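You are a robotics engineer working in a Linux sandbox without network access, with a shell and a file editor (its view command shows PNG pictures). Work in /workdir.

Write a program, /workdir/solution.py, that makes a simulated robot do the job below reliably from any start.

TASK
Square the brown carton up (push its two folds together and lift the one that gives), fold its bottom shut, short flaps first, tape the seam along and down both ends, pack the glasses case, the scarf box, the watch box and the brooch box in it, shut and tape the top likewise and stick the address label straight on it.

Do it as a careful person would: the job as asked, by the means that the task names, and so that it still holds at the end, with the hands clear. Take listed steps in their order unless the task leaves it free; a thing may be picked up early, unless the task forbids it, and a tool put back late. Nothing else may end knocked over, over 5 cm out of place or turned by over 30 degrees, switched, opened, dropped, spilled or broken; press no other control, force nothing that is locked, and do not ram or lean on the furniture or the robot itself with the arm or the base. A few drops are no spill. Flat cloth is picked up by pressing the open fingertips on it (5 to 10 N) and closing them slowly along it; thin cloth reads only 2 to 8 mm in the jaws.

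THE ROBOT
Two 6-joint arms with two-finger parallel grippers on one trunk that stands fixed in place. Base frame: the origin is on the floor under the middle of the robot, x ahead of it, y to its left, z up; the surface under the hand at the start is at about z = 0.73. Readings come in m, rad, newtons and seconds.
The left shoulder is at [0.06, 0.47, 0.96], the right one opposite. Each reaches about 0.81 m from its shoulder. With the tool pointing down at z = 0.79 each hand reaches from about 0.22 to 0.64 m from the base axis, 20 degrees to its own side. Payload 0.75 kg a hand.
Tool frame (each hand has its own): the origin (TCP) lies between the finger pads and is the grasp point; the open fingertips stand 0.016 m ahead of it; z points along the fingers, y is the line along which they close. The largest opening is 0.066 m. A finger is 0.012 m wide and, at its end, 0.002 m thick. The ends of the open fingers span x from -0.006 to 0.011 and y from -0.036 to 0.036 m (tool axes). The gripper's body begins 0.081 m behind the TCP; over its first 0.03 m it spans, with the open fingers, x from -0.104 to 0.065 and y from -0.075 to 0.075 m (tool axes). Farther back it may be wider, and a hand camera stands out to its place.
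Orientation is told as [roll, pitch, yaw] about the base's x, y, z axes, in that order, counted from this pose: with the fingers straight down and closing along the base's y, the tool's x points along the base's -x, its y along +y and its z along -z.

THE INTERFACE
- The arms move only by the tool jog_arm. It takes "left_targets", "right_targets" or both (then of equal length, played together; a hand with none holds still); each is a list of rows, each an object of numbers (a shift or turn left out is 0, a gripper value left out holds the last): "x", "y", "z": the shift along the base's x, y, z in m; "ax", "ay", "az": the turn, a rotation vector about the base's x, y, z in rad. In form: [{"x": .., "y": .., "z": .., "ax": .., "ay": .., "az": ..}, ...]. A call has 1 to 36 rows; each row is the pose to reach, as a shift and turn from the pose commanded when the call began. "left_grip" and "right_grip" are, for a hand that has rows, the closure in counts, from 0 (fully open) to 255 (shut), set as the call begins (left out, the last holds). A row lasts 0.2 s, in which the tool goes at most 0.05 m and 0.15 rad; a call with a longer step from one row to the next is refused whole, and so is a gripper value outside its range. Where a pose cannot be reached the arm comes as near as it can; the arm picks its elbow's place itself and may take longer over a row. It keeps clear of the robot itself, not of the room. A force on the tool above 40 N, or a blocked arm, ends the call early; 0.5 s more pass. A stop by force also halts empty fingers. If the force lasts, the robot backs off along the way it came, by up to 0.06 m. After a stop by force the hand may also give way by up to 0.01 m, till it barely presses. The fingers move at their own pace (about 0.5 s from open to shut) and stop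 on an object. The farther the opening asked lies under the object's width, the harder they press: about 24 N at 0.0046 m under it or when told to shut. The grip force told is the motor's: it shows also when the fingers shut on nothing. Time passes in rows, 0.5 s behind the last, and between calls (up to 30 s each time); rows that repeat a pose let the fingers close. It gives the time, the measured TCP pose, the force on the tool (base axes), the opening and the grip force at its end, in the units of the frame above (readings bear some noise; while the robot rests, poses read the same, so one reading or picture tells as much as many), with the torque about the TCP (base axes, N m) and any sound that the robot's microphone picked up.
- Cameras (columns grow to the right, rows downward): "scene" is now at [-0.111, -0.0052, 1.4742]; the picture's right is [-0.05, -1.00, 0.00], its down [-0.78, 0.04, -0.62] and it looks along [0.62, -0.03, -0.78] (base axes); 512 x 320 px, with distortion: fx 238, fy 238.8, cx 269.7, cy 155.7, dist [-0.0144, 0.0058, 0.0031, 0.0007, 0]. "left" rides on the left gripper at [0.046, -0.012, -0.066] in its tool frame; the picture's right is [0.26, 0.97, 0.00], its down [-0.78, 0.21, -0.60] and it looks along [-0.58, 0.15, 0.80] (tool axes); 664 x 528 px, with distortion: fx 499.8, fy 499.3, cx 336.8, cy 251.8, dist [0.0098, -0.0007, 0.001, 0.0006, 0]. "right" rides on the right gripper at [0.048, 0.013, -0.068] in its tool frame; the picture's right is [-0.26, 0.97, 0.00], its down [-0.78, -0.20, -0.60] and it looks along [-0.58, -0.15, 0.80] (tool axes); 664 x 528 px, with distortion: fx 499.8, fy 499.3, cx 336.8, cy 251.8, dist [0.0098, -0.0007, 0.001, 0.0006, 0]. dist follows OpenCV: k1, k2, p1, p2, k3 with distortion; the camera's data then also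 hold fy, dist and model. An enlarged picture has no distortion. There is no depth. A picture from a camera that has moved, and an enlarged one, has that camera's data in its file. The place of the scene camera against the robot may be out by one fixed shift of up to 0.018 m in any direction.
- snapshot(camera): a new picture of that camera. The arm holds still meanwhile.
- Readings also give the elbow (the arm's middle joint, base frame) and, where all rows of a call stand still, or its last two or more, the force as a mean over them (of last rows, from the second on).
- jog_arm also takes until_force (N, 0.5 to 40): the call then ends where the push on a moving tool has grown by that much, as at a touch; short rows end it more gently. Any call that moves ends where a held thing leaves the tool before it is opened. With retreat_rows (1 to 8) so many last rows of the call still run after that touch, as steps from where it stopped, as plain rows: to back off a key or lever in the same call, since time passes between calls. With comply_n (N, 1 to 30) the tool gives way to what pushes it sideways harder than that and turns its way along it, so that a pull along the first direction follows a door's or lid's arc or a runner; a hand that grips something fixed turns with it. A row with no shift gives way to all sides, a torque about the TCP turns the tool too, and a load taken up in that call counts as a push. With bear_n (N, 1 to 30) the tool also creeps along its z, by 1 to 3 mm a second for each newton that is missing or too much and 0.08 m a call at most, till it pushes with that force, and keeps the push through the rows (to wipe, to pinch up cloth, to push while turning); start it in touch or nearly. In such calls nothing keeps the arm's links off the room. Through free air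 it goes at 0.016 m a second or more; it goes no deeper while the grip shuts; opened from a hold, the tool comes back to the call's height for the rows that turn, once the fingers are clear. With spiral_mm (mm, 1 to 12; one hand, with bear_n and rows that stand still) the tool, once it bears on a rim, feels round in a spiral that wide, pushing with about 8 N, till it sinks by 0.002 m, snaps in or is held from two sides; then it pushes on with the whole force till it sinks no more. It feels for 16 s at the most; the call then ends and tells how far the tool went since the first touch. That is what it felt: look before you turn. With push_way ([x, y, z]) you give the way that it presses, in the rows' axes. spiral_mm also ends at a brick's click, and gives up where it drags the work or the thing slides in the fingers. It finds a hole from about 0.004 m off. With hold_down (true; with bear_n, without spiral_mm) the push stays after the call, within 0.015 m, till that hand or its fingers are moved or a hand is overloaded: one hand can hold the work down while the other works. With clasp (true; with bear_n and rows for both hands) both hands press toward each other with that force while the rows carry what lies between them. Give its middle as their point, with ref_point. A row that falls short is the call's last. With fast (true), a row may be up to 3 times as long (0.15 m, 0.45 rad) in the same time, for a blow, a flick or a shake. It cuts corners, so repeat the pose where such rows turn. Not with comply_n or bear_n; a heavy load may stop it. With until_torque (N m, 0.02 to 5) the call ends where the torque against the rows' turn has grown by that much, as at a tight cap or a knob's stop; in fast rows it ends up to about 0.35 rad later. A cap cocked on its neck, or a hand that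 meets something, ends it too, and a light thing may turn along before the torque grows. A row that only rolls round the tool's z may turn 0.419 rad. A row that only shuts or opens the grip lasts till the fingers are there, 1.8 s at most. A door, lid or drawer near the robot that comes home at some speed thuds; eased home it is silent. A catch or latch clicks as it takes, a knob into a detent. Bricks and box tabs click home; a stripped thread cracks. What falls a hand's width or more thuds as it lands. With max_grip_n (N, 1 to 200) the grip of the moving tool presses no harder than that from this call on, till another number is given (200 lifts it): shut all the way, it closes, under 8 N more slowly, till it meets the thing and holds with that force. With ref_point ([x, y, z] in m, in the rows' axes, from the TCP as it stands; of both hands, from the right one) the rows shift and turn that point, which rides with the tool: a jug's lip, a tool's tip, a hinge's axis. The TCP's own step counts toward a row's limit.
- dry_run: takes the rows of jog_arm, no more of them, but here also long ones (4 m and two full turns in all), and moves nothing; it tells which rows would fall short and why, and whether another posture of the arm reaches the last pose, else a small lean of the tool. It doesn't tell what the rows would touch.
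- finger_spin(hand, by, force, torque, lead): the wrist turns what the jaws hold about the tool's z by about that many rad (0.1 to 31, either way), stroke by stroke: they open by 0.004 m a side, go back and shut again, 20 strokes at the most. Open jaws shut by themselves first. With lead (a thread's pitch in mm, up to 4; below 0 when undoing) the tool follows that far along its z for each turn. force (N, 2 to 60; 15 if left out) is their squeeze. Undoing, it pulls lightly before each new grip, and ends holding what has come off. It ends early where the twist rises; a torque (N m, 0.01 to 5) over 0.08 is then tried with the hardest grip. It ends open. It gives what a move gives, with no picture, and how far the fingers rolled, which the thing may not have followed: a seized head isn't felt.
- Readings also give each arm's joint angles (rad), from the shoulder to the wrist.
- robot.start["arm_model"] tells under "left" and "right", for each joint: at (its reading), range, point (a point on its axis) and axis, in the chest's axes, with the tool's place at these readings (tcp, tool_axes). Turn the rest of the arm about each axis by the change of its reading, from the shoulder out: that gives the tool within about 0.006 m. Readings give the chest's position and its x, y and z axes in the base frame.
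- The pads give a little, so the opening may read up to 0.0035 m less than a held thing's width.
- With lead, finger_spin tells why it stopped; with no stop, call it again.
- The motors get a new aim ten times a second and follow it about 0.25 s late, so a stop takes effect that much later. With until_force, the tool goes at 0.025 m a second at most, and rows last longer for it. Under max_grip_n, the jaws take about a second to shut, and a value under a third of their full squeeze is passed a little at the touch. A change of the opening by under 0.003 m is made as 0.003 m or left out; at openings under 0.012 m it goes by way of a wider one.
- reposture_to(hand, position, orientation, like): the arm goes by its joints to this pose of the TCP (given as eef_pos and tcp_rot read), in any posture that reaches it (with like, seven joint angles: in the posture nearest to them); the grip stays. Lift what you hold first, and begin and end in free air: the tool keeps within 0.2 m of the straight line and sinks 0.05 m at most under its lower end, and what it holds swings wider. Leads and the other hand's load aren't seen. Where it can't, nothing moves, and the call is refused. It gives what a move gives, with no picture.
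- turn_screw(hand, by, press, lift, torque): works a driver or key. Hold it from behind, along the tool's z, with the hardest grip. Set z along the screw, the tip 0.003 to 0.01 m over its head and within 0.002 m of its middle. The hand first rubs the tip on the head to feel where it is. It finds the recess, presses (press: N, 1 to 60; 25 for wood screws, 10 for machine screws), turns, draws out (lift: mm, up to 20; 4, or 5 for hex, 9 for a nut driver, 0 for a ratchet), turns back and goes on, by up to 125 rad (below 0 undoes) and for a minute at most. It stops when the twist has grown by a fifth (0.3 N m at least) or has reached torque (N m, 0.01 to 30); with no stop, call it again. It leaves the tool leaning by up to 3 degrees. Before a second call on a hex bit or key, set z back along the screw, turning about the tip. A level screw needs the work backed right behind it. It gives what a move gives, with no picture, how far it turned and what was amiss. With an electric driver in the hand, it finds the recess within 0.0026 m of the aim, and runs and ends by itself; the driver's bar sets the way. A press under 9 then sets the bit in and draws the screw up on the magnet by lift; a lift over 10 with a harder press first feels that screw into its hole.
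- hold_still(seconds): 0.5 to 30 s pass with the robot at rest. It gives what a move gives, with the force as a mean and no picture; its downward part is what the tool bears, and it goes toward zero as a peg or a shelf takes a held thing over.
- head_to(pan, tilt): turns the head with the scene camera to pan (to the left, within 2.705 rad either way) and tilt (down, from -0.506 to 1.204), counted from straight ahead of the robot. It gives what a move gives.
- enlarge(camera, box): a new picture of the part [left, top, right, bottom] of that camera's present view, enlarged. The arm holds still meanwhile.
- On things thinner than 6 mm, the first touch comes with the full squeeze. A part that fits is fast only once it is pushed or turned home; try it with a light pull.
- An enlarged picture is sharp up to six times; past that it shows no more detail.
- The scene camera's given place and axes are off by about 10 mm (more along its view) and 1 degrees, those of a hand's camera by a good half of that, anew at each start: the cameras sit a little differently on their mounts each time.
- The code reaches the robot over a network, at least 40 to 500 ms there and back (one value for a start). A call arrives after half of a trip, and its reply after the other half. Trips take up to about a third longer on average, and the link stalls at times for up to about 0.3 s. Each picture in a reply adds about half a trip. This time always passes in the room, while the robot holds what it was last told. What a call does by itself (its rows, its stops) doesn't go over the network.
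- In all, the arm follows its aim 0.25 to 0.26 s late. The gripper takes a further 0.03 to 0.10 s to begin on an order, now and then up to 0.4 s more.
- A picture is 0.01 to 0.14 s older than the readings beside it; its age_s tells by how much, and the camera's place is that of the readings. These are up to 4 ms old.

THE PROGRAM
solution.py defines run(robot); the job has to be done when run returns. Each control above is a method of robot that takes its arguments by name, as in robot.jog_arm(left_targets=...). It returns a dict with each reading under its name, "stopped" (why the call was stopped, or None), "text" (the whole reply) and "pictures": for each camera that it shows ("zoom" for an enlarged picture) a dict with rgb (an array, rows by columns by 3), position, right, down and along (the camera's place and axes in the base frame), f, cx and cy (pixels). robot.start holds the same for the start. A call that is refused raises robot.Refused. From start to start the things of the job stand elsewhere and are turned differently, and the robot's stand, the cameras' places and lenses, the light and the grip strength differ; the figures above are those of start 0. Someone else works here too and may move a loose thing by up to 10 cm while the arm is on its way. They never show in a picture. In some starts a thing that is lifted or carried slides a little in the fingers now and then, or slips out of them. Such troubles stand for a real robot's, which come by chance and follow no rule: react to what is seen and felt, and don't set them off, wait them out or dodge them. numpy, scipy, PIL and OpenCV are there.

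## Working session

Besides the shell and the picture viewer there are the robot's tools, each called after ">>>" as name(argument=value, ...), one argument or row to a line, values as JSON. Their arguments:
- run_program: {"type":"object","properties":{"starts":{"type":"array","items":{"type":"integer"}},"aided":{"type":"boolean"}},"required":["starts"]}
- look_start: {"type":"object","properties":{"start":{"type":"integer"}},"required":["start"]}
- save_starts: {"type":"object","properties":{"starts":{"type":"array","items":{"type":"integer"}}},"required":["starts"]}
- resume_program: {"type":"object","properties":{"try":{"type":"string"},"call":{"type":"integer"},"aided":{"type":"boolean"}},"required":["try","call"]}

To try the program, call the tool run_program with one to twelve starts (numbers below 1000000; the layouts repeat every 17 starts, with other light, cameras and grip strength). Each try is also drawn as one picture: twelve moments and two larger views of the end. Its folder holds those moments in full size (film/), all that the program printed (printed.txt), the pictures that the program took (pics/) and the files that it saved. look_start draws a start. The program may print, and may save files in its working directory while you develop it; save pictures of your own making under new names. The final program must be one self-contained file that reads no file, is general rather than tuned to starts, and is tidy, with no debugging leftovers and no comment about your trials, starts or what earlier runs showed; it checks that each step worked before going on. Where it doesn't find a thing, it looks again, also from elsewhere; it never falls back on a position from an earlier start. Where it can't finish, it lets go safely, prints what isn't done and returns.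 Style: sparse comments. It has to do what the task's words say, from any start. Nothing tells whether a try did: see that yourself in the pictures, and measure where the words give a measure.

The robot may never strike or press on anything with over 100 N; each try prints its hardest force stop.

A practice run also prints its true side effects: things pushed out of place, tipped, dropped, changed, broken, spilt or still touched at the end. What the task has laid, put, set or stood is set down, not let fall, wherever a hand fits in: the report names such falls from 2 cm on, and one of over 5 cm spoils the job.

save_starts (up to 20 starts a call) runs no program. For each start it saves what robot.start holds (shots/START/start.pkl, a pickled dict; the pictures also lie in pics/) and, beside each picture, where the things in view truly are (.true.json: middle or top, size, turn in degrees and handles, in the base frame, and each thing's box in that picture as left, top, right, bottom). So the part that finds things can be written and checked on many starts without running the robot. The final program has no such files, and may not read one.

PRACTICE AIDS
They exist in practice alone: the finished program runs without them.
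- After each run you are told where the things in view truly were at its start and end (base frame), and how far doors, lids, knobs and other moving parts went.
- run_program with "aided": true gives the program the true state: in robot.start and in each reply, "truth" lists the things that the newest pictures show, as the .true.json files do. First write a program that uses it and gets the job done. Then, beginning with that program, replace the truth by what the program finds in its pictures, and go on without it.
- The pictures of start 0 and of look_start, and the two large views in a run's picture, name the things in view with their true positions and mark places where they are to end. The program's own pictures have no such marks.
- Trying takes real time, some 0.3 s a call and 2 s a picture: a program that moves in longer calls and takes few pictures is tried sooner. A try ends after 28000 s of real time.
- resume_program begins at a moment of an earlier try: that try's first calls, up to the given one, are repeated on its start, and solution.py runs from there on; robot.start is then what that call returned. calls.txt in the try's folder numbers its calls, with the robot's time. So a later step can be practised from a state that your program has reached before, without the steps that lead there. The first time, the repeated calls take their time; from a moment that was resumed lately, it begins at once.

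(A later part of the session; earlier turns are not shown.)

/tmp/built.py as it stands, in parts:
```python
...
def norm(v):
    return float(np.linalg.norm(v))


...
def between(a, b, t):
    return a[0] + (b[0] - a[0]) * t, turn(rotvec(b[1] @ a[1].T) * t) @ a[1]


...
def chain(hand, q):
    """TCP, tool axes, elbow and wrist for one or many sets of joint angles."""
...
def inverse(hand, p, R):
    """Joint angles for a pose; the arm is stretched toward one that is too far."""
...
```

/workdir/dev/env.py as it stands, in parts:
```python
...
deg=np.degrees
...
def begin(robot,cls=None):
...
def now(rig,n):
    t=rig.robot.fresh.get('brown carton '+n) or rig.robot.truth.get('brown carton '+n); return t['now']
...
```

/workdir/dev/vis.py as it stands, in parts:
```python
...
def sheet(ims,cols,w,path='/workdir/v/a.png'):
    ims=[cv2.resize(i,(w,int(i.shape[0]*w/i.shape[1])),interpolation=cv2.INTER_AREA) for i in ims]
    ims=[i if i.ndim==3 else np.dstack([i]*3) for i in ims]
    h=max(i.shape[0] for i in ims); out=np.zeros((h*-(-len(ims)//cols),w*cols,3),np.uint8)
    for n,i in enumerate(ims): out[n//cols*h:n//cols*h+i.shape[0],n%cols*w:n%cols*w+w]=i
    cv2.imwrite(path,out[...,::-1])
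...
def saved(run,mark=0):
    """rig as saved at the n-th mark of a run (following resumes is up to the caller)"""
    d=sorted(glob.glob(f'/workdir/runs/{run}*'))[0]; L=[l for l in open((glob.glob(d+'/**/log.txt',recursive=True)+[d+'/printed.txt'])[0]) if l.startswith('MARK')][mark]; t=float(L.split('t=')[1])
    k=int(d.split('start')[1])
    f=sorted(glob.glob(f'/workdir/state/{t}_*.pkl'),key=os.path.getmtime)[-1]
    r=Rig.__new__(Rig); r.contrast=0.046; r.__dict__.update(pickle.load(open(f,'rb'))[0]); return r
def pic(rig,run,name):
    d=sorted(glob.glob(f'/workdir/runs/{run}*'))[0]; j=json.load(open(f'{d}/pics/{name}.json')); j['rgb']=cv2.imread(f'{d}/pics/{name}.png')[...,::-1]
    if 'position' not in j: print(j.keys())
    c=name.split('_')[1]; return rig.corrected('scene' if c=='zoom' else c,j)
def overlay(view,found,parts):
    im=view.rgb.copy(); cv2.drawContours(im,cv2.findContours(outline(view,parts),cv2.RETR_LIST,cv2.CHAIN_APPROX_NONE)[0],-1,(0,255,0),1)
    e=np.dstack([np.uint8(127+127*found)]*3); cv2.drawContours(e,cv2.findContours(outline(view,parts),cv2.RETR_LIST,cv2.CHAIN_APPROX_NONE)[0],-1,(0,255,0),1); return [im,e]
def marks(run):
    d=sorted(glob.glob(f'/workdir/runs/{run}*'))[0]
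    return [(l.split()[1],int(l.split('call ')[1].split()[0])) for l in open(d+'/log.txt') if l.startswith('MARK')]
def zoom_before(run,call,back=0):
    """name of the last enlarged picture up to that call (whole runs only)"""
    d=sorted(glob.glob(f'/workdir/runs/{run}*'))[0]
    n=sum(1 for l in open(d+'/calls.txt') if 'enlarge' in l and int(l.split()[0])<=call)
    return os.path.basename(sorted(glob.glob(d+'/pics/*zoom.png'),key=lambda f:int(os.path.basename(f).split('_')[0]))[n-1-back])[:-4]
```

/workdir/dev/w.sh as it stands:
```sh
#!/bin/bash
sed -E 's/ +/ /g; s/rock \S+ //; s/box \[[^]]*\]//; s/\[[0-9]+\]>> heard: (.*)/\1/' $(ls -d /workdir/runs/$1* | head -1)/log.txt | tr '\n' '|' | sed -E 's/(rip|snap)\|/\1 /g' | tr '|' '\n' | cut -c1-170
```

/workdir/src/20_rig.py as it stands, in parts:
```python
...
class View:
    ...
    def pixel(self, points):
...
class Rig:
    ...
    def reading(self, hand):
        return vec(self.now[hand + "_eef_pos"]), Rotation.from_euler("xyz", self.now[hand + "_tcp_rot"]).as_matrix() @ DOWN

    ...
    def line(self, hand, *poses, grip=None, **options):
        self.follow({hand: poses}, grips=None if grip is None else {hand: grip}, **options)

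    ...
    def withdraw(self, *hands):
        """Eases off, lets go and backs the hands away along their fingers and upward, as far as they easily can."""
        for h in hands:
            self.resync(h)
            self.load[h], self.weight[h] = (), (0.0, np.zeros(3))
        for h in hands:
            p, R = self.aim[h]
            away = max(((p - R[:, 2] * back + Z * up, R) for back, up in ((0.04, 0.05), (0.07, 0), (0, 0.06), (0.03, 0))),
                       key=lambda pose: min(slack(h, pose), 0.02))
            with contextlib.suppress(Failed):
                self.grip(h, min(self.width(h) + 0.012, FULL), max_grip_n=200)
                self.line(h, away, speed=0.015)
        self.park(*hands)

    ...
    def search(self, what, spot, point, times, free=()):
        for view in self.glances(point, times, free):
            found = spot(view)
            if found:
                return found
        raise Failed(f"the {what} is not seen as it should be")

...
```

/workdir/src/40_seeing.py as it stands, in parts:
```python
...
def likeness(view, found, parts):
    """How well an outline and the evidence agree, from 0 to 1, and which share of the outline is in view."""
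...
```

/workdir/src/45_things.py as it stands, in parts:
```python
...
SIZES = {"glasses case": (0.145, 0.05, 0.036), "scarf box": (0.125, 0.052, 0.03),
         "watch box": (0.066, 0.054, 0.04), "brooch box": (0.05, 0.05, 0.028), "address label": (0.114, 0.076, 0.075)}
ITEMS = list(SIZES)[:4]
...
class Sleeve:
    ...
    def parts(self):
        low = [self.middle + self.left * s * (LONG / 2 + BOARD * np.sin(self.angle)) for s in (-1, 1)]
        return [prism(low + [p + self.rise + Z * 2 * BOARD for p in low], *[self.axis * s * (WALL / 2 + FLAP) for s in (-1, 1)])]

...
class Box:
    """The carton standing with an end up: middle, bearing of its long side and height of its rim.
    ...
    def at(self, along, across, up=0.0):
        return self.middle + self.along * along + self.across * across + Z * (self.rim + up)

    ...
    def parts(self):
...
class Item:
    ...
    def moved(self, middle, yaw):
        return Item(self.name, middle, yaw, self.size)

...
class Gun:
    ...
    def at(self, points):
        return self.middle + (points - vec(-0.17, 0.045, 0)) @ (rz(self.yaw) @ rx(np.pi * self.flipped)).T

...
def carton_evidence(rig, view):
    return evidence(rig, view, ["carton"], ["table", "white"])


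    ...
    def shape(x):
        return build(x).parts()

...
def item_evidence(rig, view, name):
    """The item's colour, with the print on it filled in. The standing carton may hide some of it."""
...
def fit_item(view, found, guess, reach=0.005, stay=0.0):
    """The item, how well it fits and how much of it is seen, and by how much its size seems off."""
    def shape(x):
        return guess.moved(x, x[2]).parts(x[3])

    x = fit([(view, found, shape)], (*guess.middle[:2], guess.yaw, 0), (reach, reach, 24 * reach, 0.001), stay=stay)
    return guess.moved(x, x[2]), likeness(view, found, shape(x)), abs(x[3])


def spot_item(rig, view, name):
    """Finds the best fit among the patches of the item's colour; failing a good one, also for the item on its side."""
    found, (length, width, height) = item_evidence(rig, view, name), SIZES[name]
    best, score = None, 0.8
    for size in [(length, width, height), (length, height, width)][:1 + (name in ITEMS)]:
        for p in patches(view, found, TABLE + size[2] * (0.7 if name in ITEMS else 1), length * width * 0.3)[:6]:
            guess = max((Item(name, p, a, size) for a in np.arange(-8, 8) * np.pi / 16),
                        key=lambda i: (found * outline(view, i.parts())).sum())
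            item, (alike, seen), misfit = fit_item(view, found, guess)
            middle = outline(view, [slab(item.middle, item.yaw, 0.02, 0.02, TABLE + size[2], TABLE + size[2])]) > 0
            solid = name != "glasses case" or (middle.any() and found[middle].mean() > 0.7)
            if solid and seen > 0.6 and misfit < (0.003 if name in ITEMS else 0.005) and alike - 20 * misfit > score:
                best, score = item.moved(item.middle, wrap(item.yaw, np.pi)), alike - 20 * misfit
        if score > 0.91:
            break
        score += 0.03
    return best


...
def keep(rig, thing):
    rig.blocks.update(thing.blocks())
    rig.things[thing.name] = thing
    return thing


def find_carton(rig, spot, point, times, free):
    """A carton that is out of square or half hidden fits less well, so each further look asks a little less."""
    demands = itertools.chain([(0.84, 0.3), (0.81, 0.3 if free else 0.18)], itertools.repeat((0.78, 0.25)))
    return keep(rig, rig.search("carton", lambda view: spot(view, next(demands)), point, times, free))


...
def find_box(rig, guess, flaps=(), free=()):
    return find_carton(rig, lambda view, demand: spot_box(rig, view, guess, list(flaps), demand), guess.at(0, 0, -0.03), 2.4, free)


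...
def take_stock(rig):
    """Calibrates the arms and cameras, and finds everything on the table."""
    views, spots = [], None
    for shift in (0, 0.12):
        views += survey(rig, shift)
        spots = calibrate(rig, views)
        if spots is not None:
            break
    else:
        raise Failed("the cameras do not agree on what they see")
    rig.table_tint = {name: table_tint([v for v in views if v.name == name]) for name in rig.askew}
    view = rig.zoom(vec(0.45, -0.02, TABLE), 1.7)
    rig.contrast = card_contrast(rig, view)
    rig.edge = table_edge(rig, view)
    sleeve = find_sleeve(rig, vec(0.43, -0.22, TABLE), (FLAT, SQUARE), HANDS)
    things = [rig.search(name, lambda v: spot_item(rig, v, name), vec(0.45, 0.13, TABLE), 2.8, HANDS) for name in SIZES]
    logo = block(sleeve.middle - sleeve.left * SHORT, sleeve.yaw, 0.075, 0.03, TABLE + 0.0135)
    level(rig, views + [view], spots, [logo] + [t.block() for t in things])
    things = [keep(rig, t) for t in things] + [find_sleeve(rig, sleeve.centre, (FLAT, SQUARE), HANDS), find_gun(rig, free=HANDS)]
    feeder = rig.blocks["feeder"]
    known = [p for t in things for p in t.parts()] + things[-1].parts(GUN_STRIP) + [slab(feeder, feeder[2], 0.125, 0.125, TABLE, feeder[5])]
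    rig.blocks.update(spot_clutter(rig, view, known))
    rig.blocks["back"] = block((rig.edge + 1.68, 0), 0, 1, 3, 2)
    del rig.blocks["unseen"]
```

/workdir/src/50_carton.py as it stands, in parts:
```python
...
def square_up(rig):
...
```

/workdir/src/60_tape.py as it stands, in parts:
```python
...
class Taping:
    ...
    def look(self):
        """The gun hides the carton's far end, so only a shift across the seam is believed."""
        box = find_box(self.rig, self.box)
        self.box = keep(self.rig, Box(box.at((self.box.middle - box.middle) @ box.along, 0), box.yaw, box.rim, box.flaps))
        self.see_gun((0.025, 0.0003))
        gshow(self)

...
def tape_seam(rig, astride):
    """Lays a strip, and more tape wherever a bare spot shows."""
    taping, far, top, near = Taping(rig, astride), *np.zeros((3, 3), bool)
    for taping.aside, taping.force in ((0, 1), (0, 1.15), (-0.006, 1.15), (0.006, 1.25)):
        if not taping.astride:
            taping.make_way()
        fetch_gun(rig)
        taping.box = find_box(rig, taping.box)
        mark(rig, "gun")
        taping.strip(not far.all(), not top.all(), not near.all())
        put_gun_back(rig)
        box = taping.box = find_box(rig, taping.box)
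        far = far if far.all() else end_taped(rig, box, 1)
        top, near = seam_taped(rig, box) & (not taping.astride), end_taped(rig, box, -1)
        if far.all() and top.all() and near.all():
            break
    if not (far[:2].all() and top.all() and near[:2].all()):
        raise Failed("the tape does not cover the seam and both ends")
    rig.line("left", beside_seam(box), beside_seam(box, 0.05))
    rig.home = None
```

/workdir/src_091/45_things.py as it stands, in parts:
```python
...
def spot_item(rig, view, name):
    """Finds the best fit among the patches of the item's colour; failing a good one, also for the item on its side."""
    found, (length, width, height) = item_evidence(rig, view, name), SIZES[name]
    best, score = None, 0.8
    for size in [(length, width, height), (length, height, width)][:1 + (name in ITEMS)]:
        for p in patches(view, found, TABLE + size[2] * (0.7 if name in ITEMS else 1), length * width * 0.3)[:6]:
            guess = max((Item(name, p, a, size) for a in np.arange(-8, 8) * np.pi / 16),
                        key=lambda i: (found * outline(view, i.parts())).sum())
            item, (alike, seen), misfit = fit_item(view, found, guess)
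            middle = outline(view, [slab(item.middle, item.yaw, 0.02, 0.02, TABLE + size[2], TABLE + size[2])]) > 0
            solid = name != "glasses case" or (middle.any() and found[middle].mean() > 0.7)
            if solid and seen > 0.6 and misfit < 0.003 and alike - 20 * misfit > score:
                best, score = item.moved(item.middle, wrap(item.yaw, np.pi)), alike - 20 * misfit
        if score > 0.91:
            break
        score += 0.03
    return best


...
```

View /workdir/v/a.png

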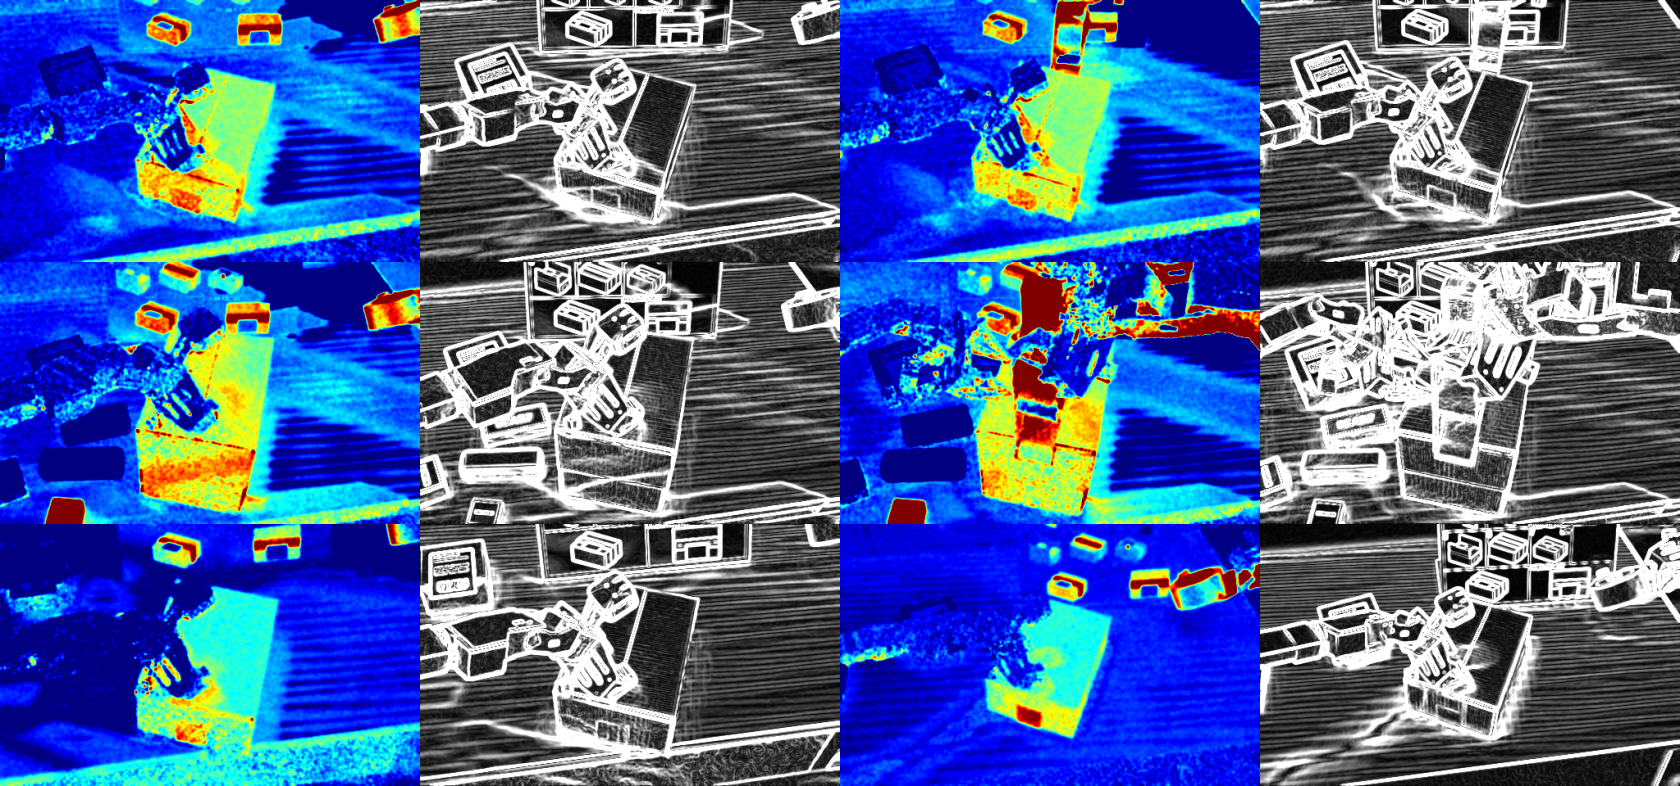

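```bash
cd /workdir && python - <<'E'
p='src/45_things.py'; s=open(p).read()
s=s.replace('''    demands = itertools.chain([(0.84, 0.3), (0.81, 0.3 if free else 0.18)], itertools.repeat((0.78, 0.25)))
''','''    demands = itertools.chain([(0.84, 0.3), (0.81, 0.3) if free else (0.74, 0.18), (0.78, 0.3)], itertools.repeat((0.74, 0.25)))
''')
open(p,'w').write(s)
p='src/60_tape.py'; s=open(p).read()
s=s.replace('''        box = find_box(self.rig, self.box)
        self.box = keep(self.rig, Box(box.at((self.box.middle - box.middle) @ box.along, 0), box.yaw, box.rim, box.flaps))
''','''        with contextlib.suppress(Failed):
            box = find_box(self.rig, self.box)
            self.box = keep(self.rig, Box(box.at((self.box.middle - box.middle) @ box.along, 0), box.yaw, box.rim, box.flaps))
''')
open(p,'w').write(s)
E
sh dev/w.sh 113_start40 | sed -n '/MARK off/,/MARK gun/p' | head -22 | cut -c1-260; echo; sh dev/w.sh 113_start43 | awk '/MARK gun/{n++} n==2' | head -28; echo;  sed -n '/MARK 11/,$p' runs/113_start36/log.txt | cut -c1-200 | head -12
```

```text
MARK off call 257 t=391.9
 r -0.9/3.7 pre w19.2 n [-158 -0 -8] TRUE [-152 -0 -4] err [ 5 0 -3] axis [-1 4] 
 r -1.3/3.7 give 0.5 wall w19.2 n [-136 -1 -7] TRUE [-137 0 -5] err [ 6 0 -4] axis [-1 3] 
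 rip  r -1.1/3.7 give -0.3 wall w19.2 n [-136 -0 -29] TRUE [-135 1 -26] err [ 5 0 -3] axis [-1 3] 
 r -1.3/3.6 give -0.7 wall w19.2 n [-136 -2 -53] TRUE [-137 -2 -51] err [ 6 -0 -3] axis [-2 3] 
 snap  cells [0.52 0.56 0.55]
 cells [1. 1. 1. 1. 1. 1. 1. 1. 1. 1.]
 cells [ 1.02 -0.01 -0. ]
MARK gun call 302 t=464.9
MARK off call 432 t=640.7
 r 0.0/3.7 pre w18.8 n [-158 0 -11] TRUE [-152 1 -13] err [ 4 1 -4] axis [1 4] 
 r -0.2/3.7 give -0.4 wall w18.8 n [-136 -0 -7] TRUE [-135 -2 -11] err [ 5 -0 -4] axis [-0 4] 
 rip  r -0.1/3.7 give -0.8 wall w18.8 n [-136 1 -31] TRUE [-136 -1 -36] err [ 6 -0 -5] axis [-1 3] 
 r -0.2/3.7 give 0.1 wall w18.9 n [-136 0 -54] TRUE [-135 -1 -58] err [ 6 -0 -5] axis [-1 3] 
 snap  cells [0.5 0.56 0.55]
 cells [1. 1. 1. 1. 1. 1. 1. 1. 1. 1.]
 cells [ 1.02 0.99 -0.01]
MARK gun call 475 t=711.9
MARK off call 506 t=752.0
 r -0.1/3.7 pre w19.0 n [-157 1 -9] TRUE [-156 -3 -17] err [ 4 -1 -4] axis [-1 4] 
 r -0.0/3.7 give -3.9 rip  r 0.0/3.7 give -0.3 wall w19.0 n [-136 1 -5] TRUE [-136 -4 -15] err [ 6 -2 -5] axis [-2 3] 
 rip  r -0.0/3.7 give -0.4 wall w19.0 n [-136 2 -30] TRUE [-137 -3 -41] err [ 5 -1 -5] axis [-2 3] 

MARK gun call 654 t=1113.4
 r 1.8/3.4 hold 0.4 3.0 match 0.87 0.45 arrived w19.0 n [126 2 91] TRUE [124 7 96] err [ 2 -1 -2] axis [-0 -1] 
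 r 3.1/3.5 pre w18.6 n [153 2 -57] TRUE [137 -3 -57] err [ 6 -3 -5] axis [-4 3] 
 rip  r 7.3/3.6 give 10.0 rip  r 7.6/3.7 give 2.4 r 7.4/3.8 give -0.5 hold -0.8 0.1 match 0.79 0.71 w18.4 n [136 -1 -57] TRUE [137 -6 -59] err [ 5 -3 -4] axis [-1 3] 
 snap, rip  r 7.6/3.7 give 0.3 rip  up w18.4 n [136 -1 -6] TRUE [136 -5 -8] err [ 4 -3 -4] axis [-1 2] 
 r 6.8/3.8 pre w18.2 n [107 1 35] TRUE [111 -7 33] err [ 2 -3 -4] axis [-0 2] 
 rip  r 7.0/3.7 give 1.5 hold -0.2 0.1 match 0.80 0.52 w18.2 n [107 0 16] TRUE [107 -11 16] err [ 2 -4 -4] axis [0 3] 
 r 6.4/3.7 give -0.2 hold -0.1 0.1 match 0.84 0.47 w18.2 n [79 -5 16] TRUE [ 80 -14 16] err [ 2 -3 -4] axis [-0 3] 
 rip  r 6.3/3.7 give -0.5 righted w18.2 n [74 -3 16] TRUE [ 76 -12 16] err [ 0 -3 -4] axis [2 3] 
 r 6.2/3.7 give -0.2 hold 0.7 0.0 match 0.84 0.38 w18.2 n [33 -3 16] TRUE [ 38 -15 15] err [ 2 -3 -3] axis [1 3] 
 r 5.9/3.7 give -0.5 hold 0.2 0.1 match 0.82 0.41 w18.2 n [-18 -3 16] TRUE [-15 -16 16] err [ 2 -3 -4] axis [-0 3] 
 snap  r 6.0/3.7 give 0.6 hold 0.3 0.1 match 0.80 0.40 w18.2 n [-70 -5 16] TRUE [-68 -20 15] err [ 2 -4 -4] axis [-2 3] 
 r 6.0/3.7 give 0.2 righted w18.2 n [-77 1 16] TRUE [-75 -15 16] err [ 3 -4 -4] axis [-2 3] 
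 hold -0.7 0.1 match 0.76 0.37 w18.2 n [-154 -1 14] TRUE [-152 -16 14] err [ 2 -3 -4] axis [-1 3] 
MARK off call 735 t=1201.5
 r 6.7/3.7 pre w18.2 n [-157 0 -9] TRUE [-155 -15 -7] err [ 3 -3 -4] axis [-3 8] 
 r 1.0/3.6 give -1.6 r -0.1/3.5 give -0.2 wall w18.2 n [-136 1 -5] TRUE [-137 -12 -3] err [ 5 -3 -4] axis [-5 5] 
 rip  r -0.2/3.5 give -0.4 wall w18.2 n [-136 3 -27] TRUE [-138 -8 -26] err [ 6 -3 -4] axis [-5 4] 
 rip, snap, rip  r -0.1/3.6 give -0.0 wall w18.2 n [-136 5 -51] TRUE [-137 -7 -49] err [ 6 -3 -4] axis [-5 4] 
 snap  cells [0.51 0.41 0.46]
 cells [-1. -1. -1. -1. -1. -1. -1. 0.4 1. 1. ]
 cells [0.4 0.37 0.38]

MARK 11:shut_and_tape_the_top cpu 14 call 828 t=1620.0
skew 5.0
shut tip [0.653 0.182 0.812] w 0.0008 ([0.69, 0.181, 0.814], -100.0, 0, [0.805, 0.822])
up tip [0.641 0.188 0.907] w 0.0001 ([0.667, 0.189, 0.882], -100.0, 40, [0.845, 0.918])
pressed tip [ 0.41  -0.1    0.847] w 0.0002 ([0.443, -0.115, 0.844], -118.0, 0, [0.834, 0.853])
done tip [0.322 0.498 1.   ] w 0.0085 ([0.441, -0.114, 0.835], -118.0, 0, [0.834, 0.835])
label 0.98387545 [2.398 3.449 0.   ] -0.30815509680951114
MARK 12:stick_the_label_on cpu 3 call 869 t=1704.3
```

```bash
cd /workdir && cat > dev/t49.py <<'E'
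from vis import *
ims=[]
for run,cs in (('113_start43',(654,700,734)),('113_start42',(164,)),('113_start37',(172,)),('113_start43',(218,))):
  for c in cs:
    m=marks(run); i=min((j for j,x in enumerate(m) if x[0] in('gun','off')),key=lambda j:abs(m[j][1]-c)); r=saved(run,i)
    for back in range(4):
        v=pic(r,run,zoom_before(run,c,back))
        if abs(v.focal[0]/238-2.4)<0.15: break
    b=r.things['carton']; ims+=overlay(v,carton_evidence(r,v),b.parts())
    uv=v.pixel([b.at(-.12,0,BOARD),b.at(.12,0,BOARD)]).astype(int); cv2.line(ims[-2],*map(tuple,uv.tolist()),(0,255,255),1)
ims=[i[30:300,100:412] for i in ims]
sheet(ims,4,420)
E
python dev/t49.py
```

```text
(no output)
```

View /workdir/v/a.png

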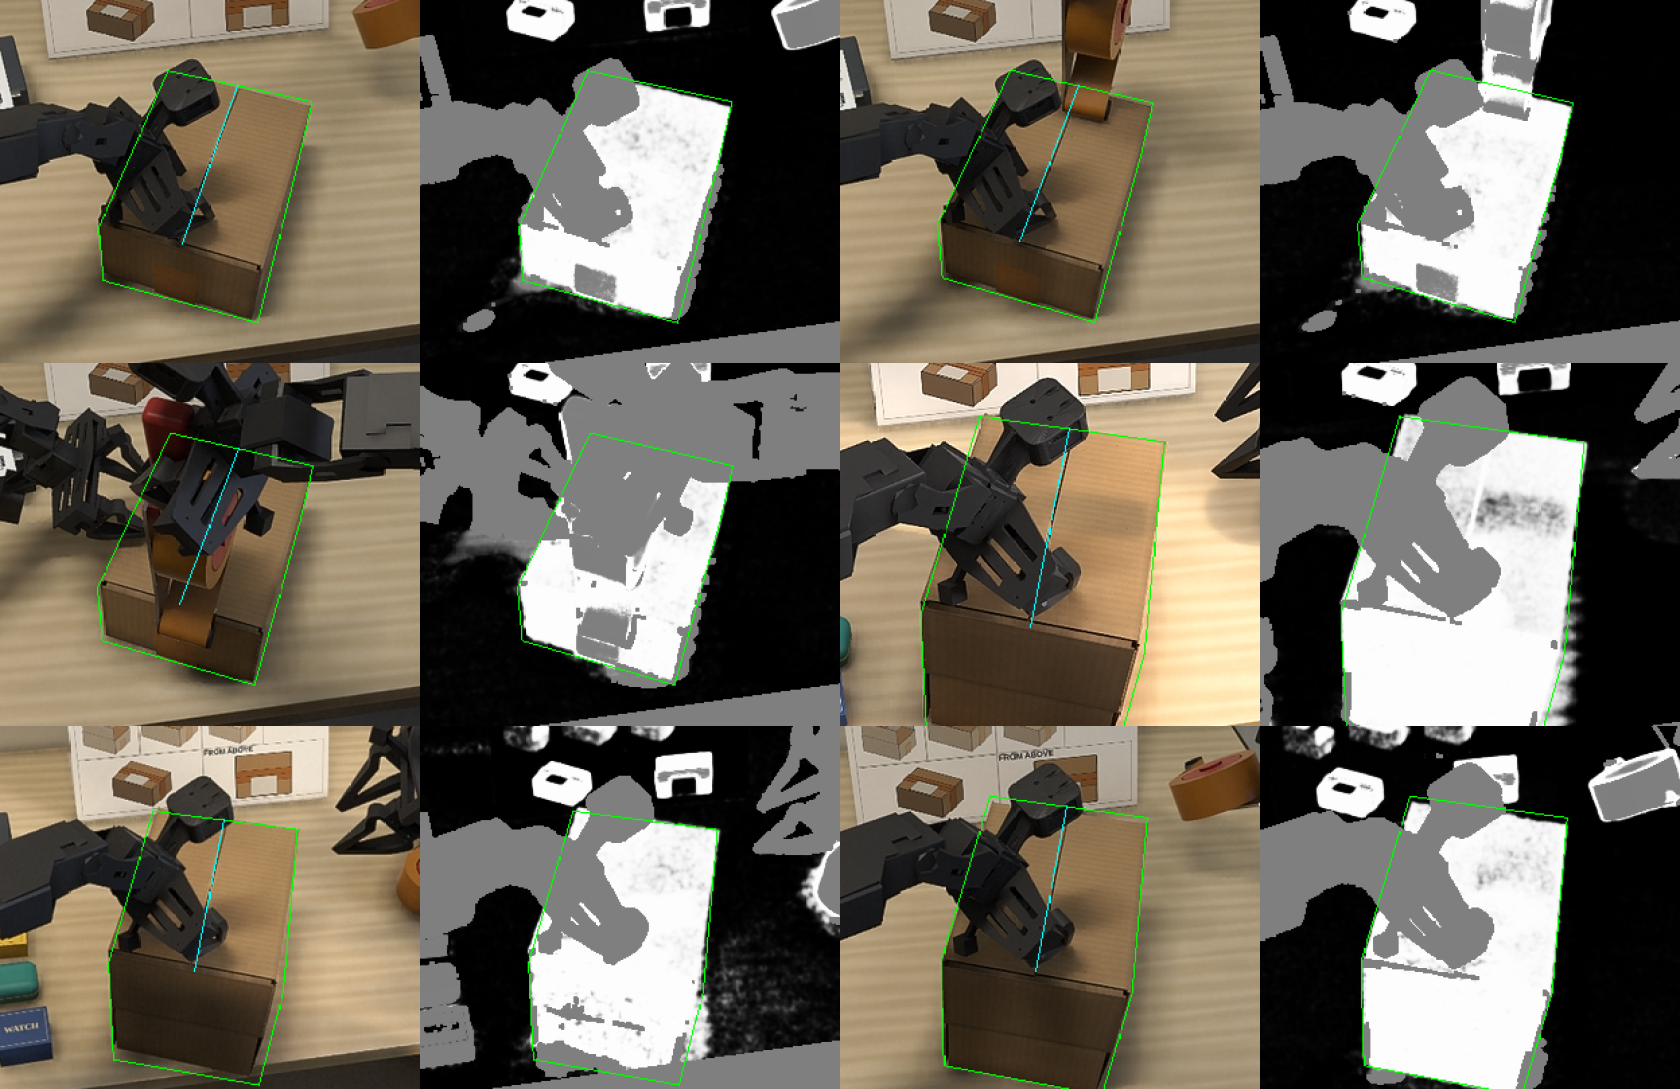

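```bash
cd /workdir && sed -i 's/((0, 1), (0, 1.15), (-0.006, 1.15), (0.006, 1.25))/((0.002, 1), (0.004, 1.15), (-0.004, 1.2), (0.008, 1.25))/' src/60_tape.py && grep -n -B7 -A4 "Trouble" runs/113_start36/log.txt | cut -c1-200; grep -c miss runs/113*/log.txt | tr '\n' ' '; grep -H miss runs/113*/log.txt | grep -v "start4[46]" | sed 's/runs.113_//; s/.log.txt//; s/:.*\[\([0-9]*\)\] miss/ \1/' | cut -c1-80 | tr '\n' ';'
```

```text
1-   [44] miss address label #1 [0.756 0.5  ]
2-   [45] miss address label #2 [0.526 1.   ]
3-   [46] miss address label #3 [0.438 0.5  ]
4-   [47] miss address label #4 [0.527 1.   ]
5-   [50] miss address label #5 [0.527 1.   ]
6-   [53] miss address label #6 [0.527 1.   ]
7:Trouble: the address label is not seen as it should be
8-['take_stock:343', '_s:115', 'search:311']
9-trouble: c=[0. 0. 0.] long=[1. 0. 0.] up=[0. 0. 1.] wall ? B ? ? ? ? T ? ? ? ?
10-   [101] miss address label #1 [0.754 0.5  ]
11-MARK 0:find_the_things cpu 26 call 105 t=230.0
runs/113_start36/log.txt:9 runs/113_start37/log.txt:2 runs/113_start38/log.txt:0 runs/113_start39/log.txt:1 runs/113_start40/log.txt:2 runs/113_start41/log.txt:0 runs/113_start42/log.txt:3 runs/113_start43/log.txt:2 runs/113_start44/log.txt:10 runs/113_start45/log.txt:0 runs/113_start46/log.txt:9 runs/113_start47/log.txt:3 start36 44 address label #1 [0.756 0.5  ];start36 45 address label #2 [0.526 1.   ];start36 46 address label #3 [0.438 0.5  ];start36 47 address label #4 [0.527 1.   ];start36 50 address label #5 [0.527 1.   ];start36 53 address label #6 [0.527 1.   ];start36 101 address label #1 [0.754 0.5  ];start36 152 carton #1 [0.831 0.778];start36 156 carton #1 [0.831 0.762];start37 719 address label #1 [0.787 1.   ];start37 720 address label #2 [0.773 0.999];start39 44 address label #1 [0.55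 1.  ];start40 983 address label #1 [0.802 1.   ];start40 984 address label #2 [0.528 0.248];start42 44 address label #1 [0.987 0.5  ];start42 816 address label #1 [0.931 0.25 ];start42 817 address label #2 [0.813 0.999];start43 852 address label #1 [0.735 1.   ];start43 853 address label #2 [0.72  0.999];start47 44 address label #1 [0.96 0.5 ];start47 712 address label #1 [0.969 0.375];start47 713 address label #2 [0.751 0.999];
```

```bash
cd /workdir && cat > dev/t49.py <<'E'
from vis import *
ims=[]
for run,cs in (('113_start36',(44,45,47,101)),('113_start39',(44,)),('113_start42',(44,816)),('113_start47',(44,))):
  for c in cs:
    r=saved(run,0); v=pic(r,run,zoom_before(run,c)); ims+=overlay(v,item_evidence(r,v,LABEL),r.things[LABEL].parts())
sheet(ims,4,400)
E
python dev/t49.py
```

```text
(no output)
```

View /workdir/v/a.png

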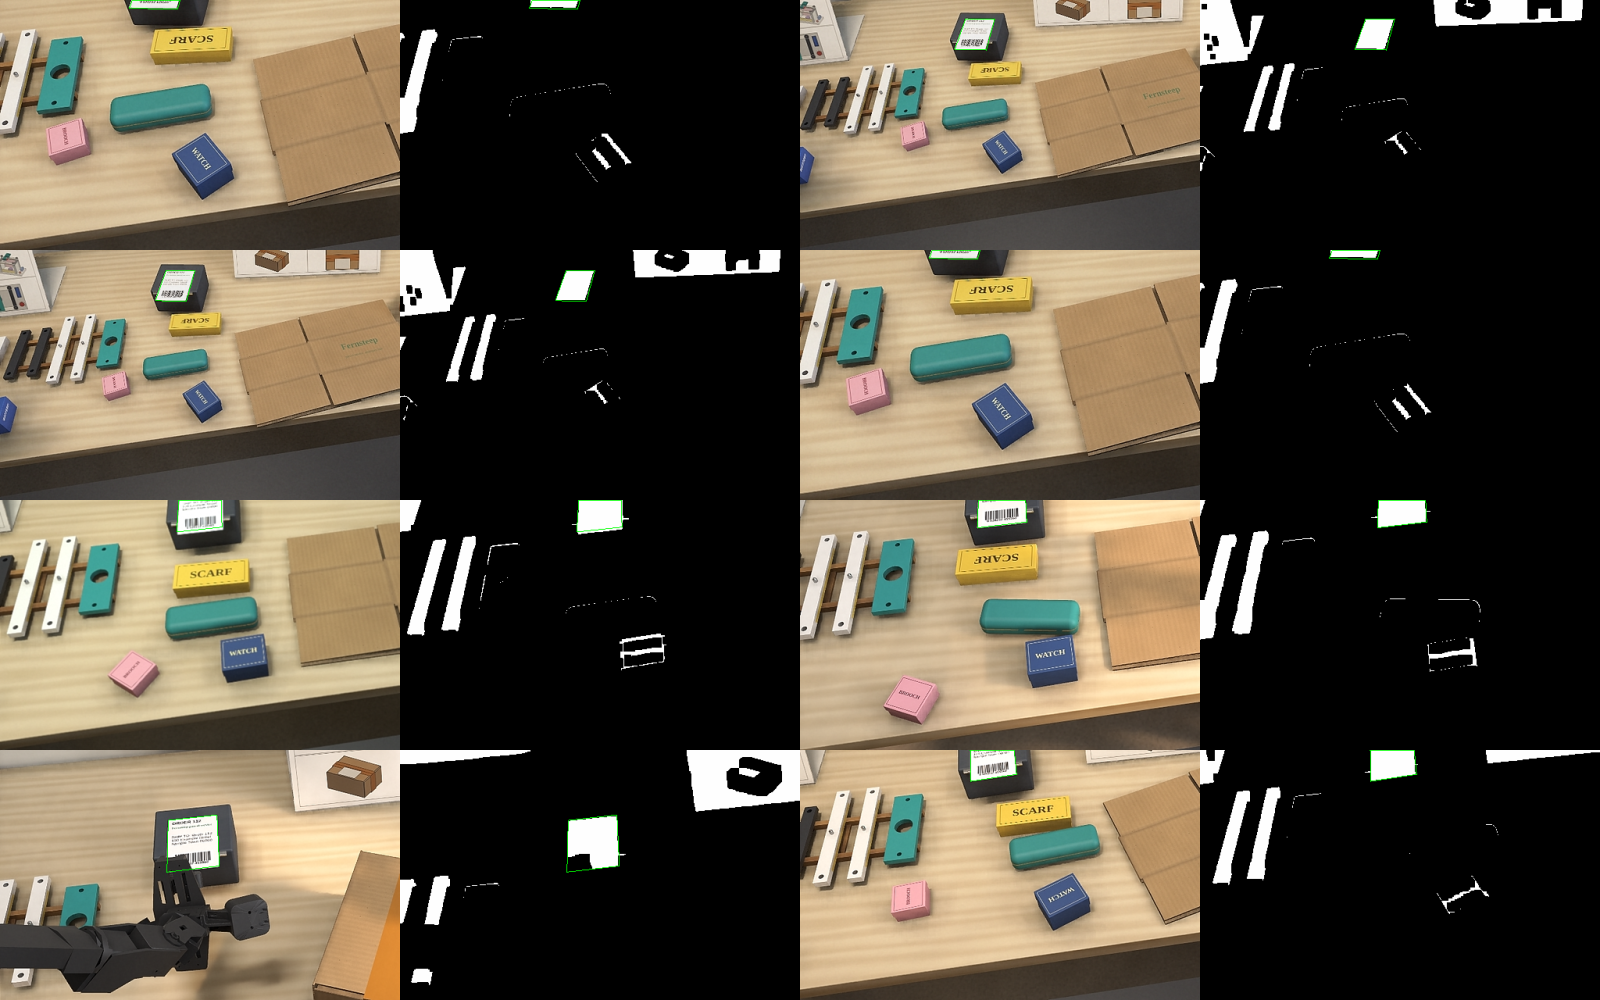

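```bash
cd /workdir && python - <<'E'
p='src/45_things.py'; s=open(p).read()
s=s.replace('''    return guess.moved(x, x[2]), likeness(view, found, shape(x)), abs(x[3])''','''    return guess.moved(x, x[2]), likeness(view, found, shape(x)), abs(x[3]) * (1 if guess.name in ITEMS else 0.45)''')
s=s.replace("misfit < (0.003 if name in ITEMS else 0.005) and","misfit < 0.003 and")
s=s.replace('''    things = [rig.search(name, lambda v: spot_item(rig, v, name), vec(0.45, 0.13, TABLE), 2.8, HANDS) for name in SIZES]''','''    things = [rig.search(name, lambda v: spot_item(rig, v, name), vec(0.45 if name in ITEMS else 0.68, 0.13, TABLE), 2.8, HANDS)
              for name in SIZES]''')
open(p,'w').write(s)
E
cat > dev/t49.py <<'E'
from vis import *
for run,cs in (('113_start36',(44,45,47,101)),('113_start39',(44,)),('113_start42',(44,816,817)),('113_start47',(44,712,713)),('113_start43',(852,853))):
  for c in cs:
    r=saved(run,0); v=pic(r,run,zoom_before(run,c)); i=spot_item(r,v,LABEL); print(run,c,i and ((i.middle-r.things[LABEL].middle)*1000,deg(i.yaw-r.things[LABEL].yaw)))
E
python dev/t49.py; sed -n '/MARK 0/,/MARK 1/p' runs/113_start43/log.txt | cut -c1-200
```

```text
113_start36 44 None
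113_start36 45 (array([3.402, 0.909, 0.   ]), np.float64(-0.41365693552012606))
113_start36 47 (array([3.6  , 1.303, 0.   ]), np.float64(0.5564869682860333))
113_start36 101 None
113_start39 44 None
113_start42 44 None
113_start42 816 (array([0.633, 0.342, 0.   ]), np.float64(-0.5804124274837777))
113_start42 817 None
113_start47 44 None
113_start47 712 None
113_start47 713 None
113_start43 852 None
113_start43 853 None
MARK 0:find_the_things cpu 13 call 47 t=87.8
   [74]>> stopped in row 19 (right hand): the arm was blocked (hand on something outside); the commanded pose is now the measured one
     F [1.6, -1.3, -0.1] [-5.6, -1.5, -0.2] qL [0.932, 0.756, 0.0, 1.583, 0.122, 0.391, 2.834] qR [0.201, 0.859, 0.0, 1.255, 0.066, 1.025, 1.258]
Squaring again: stopped in row 19 (right hand): the arm was blocked (hand on something outside); the commanded pose is now the measured one
squeezed:  wall 2 B 0 ? 0 0 T 0 ? 0 0
   [101]>> stopped in row 3 (right hand): the arm was blocked (hand on something outside); the commanded pose is now the measured one
     F [1.5, -0.3, -1.6] [-3.4, -1.1, 0.6] qL [0.932, 0.768, 0.0, 1.538, 0.089, 0.471, 2.843] qR [0.19, 0.798, 0.0, 1.361, 0.084, 0.977, 1.272]
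Squaring again: stopped in row 3 (right hand): the arm was blocked (hand on something outside); the commanded pose is now the measured one
squeezed:  wall 5 B 0 -0 ? 0 T 0 ? 0 0
raised 7:  wall 27 B 0 -0 ? 0 T 0 ? 0 0
   [129]>> heard: thud
stood: c=[ 0.448 -0.081  0.817] long=[-0.33  0.94  0.05] up=[ 0.94  0.33 -0.  ] wall 81 B 0 -0 ? 0 T 0 ? 0 0
alone: c=[ 0.448 -0.08   0.817] long=[-0.33  0.94  0.05] up=[ 0.94  0.33 -0.  ] wall 81 B 0 -0 ? 0 T 0 ? 0 0
overbent:  wall 135 B ? -0 0 0 T ? 0 0 0
MARK 1:square_the_carton_up cpu 30 call 138 t=274.0
```

```bash
cd /workdir && cat > dev/step.py <<'E'
from env import *
import env
def run(robot):
    rig=begin(robot); rig.verbose=0
    lead=Rig.lead
    def spy(self,steps,**o):
        if o.get('speed')==0.003:
            a={h:self.aim[h] for h in HANDS}
            for t in (0.4,0.6,0.7,0.8,0.9,1,1,1,1.1,1.2):
                try: lead(self,[{h:between(a[h],steps[0][h],t) for h in HANDS}],speed=0.003,rest=1)
                except Failed as e: print('blocked at',t); raise SystemExit
                q=lambda h:inverse(h,*self.sent[h])-np.delete(vec(self.now[h+'_joint angles']),2)
                print(t,'R',q('right'),round(norm(self.sent['right'][0]-self.reading('right')[0]),3),vec(self.now['right_force']),'L',q('left'),round(norm(self.sent['left'][0]-self.reading('left')[0]),3))
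            raise SystemExit
        lead(self,steps,**o)
    Rig.lead=spy
    try: square_up(rig)
    except SystemExit: pass
E
```

```text
(no output)
```

>>> resume_program(
  try="113_start43",
  call=47,
  aided=true,
)

```text
start 43: the program ran to its end; ended at 135 s after 27 calls; force stops 0; side effects: carton is still touched; carton right is still touched; carton left is still touched; picture: runs/115_start43/film.png
truly, at the start (base frame, m): brown carton middle [0.421, -0.106, 0.732], turned -63.0 degrees; glasses case middle [0.422, 0.194, 0.748], turned -94.0 degrees; brown carton inside top [0.381, -0.126, 0.818], turned -63.0 degrees; scarf box middle [0.526, 0.178, 0.745], turned 94.0 degrees; watch box middle [0.317, 0.079, 0.75], turned 25.0 degrees; brooch box middle [0.319, 0.221, 0.744], turned -66.0 degrees; address label middle [0.616, 0.109, 0.805], turned -83.0 degrees; brown carton left bottom flap middle [0.325, -0.115, 0.739], turned to 0.0 degrees (shut 90.0, open 0.0); brown carton front bottom flap middle [0.338, -0.148, 0.732], turned to 0.0 degrees (shut 90.0, open 0.0); brown carton left wall middle [0.405, -0.074, 0.739], turned to 2.0 degrees (shut 90.0, open 0.0); brown carton left top flap middle [0.486, -0.034, 0.739], turned to 0.0 degrees (shut 90.0, open 0.0); brown carton front top flap middle [0.505, -0.063, 0.732], turned to 0.0 degrees (shut 90.0, open 0.0); brown carton back bottom flap middle [0.414, -0.3, 0.742], turned to 0.0 degrees (shut 90.0, open 0.0); brown carton back wall middle [0.498, -0.257, 0.742], turned to 178.0 degrees (shut 90.0, open 0.0); brown carton back top flap middle [0.582, -0.215, 0.742], turned to 0.0 degrees (shut 90.0, open 0.0); phone bridge middle [0.517, 0.345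, 0.747], turned -90.0 degrees
truly, at the end (base frame, m): brown carton middle [0.449, -0.086, 0.734], turned -64.0 degrees; glasses case middle [0.422, 0.194, 0.748], turned -94.0 degrees; brown carton inside top [0.41, -0.105, 0.821], turned -64.0 degrees; scarf box middle [0.526, 0.178, 0.745], turned 94.0 degrees; watch box middle [0.324, 0.149, 0.75], turned 28.0 degrees; brooch box middle [0.319, 0.221, 0.744], turned -66.0 degrees; address label middle [0.616, 0.109, 0.805], turned -83.0 degrees; brown carton left wall middle [0.434, -0.053, 0.745], turned to 5.1 degrees (shut 90.0, open 0.0); red tape gun middle [0.509, -0.484, 0.759], turned 15.0 degrees; brown carton back wall middle [0.523, -0.238, 0.752], turned to 174.9 degrees (shut 90.0, open 0.0); brown carton left top flap middle [0.515, -0.015, 0.744], turned to 0.0 degrees (shut 90.0, open 0.0); brown carton left bottom flap middle [0.353, -0.092, 0.746], turned to 0.0 degrees (shut 90.0, open 0.0); brown carton back top flap middle [0.607, -0.197, 0.752], turned to 0.0 degrees (shut 90.0, open 0.0); brown carton back bottom flap middle [0.438, -0.279, 0.753], turned to 0.0 degrees (shut 90.0, open 0.0); brown carton front top flap middle [0.534, -0.045, 0.733], turned to 0.3 degrees (shut 90.0, open 0.0); brown carton front bottom flap middle [0.365, -0.126, 0.735], turned to 0.0 degrees (shut 90.0, open 0.0)
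truly, parts that move: brown carton left bottom flap turns from 90 (shut) to 0 (open) degrees: 0 at the start, 0 to 0 on the way, 0 at the end; brown carton front bottom flap turns from 90 (shut) to 0 (open) degrees: 0 at the start, 0 to 0 on the way, 0 at the end; brown carton left wall turns from 90 (shut) to 0 (open) degrees: 2 at the start, 2 to 5.8 on the way, 5.1 at the end; brown carton left top flap turns from 90 (shut) to 0 (open) degrees: 0 at the start, 0 to 0 on the way, 0 at the end; brown carton front top flap turns from 90 (shut) to 0 (open) degrees: 0 at the start, 0 to 0.3 on the way, 0.3 at the end; brown carton back bottom flap turns from 90 (shut) to 0 (open) degrees: 0 at the start, 0 to 0 on the way, 0 at the end; brown carton back wall turns from 90 (shut) to 0 (open) degrees: 178 at the start, 174.2 to 178 on the way, 174.9 at the end; brown carton back top flap turns from 90 (shut) to 0 (open) degrees: 0 at the start, 0 to 0 on the way, 0 at the end
```

```bash
cd /workdir && cat runs/115_start43/log.txt | cut -c1-250
```

```text
resumed, mismatch 0.6
0.4 R [ 0.08  -0.032 -0.001  0.04   0.01   0.009] 0.054 [ 10.  -10.2  -2.6] L [ 0.018 -0.022 -0.026  0.008 -0.022  0.005] 0.031
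0.6 R [ 0.098 -0.029 -0.     0.044  0.008  0.013] 0.062 [  8.7 -13.1  -1.5] L [ 0.022 -0.029 -0.029  0.006 -0.023  0.011] 0.036
0.7 R [ 0.108 -0.026  0.     0.049  0.002  0.013] 0.068 [  5.6 -15.6  -1.6] L [ 0.023 -0.032 -0.03   0.005 -0.022  0.014] 0.038
0.8 R [ 0.115 -0.023 -0.003  0.052  0.013  0.016] 0.071 [ 12.4 -14.5  -3.3] L [ 0.024 -0.032 -0.031  0.006 -0.024  0.013] 0.039
0.9 R [ 0.121 -0.019 -0.004  0.057  0.016  0.019] 0.075 [ 11.7 -16.8  -0.9] L [ 0.025 -0.033 -0.032  0.009 -0.027  0.014] 0.041
1 R [ 0.129 -0.015 -0.005  0.059  0.017  0.021] 0.079 [  9.2 -17.3   0.5] L [ 0.026 -0.034 -0.034  0.013 -0.031  0.01 ] 0.043
1 R [ 0.129 -0.015 -0.007  0.059  0.017  0.021] 0.08 [  9.3 -17.3  -0.3] L [ 0.026 -0.034 -0.034  0.014 -0.031  0.01 ] 0.043
1 R [ 0.129 -0.015 -0.007  0.059  0.017  0.021] 0.08 [  8.4 -17.4  -0.5] L [ 0.026 -0.034 -0.032  0.014 -0.033  0.01 ] 0.043
   [74]>> stopped in row 3 (right hand): the arm was blocked (hand on something outside); the commanded pose is now the measured one
     F [1.9, -1.2, -1.0] [-0.8, -0.9, 0.3] qL [0.915, 0.766, 0.0, 1.557, 0.133, 0.415, 2.81] qR [0.199, 0.887, 0.0, 1.199, 0.073, 1.045, 1.251]
blocked at 1.1
```

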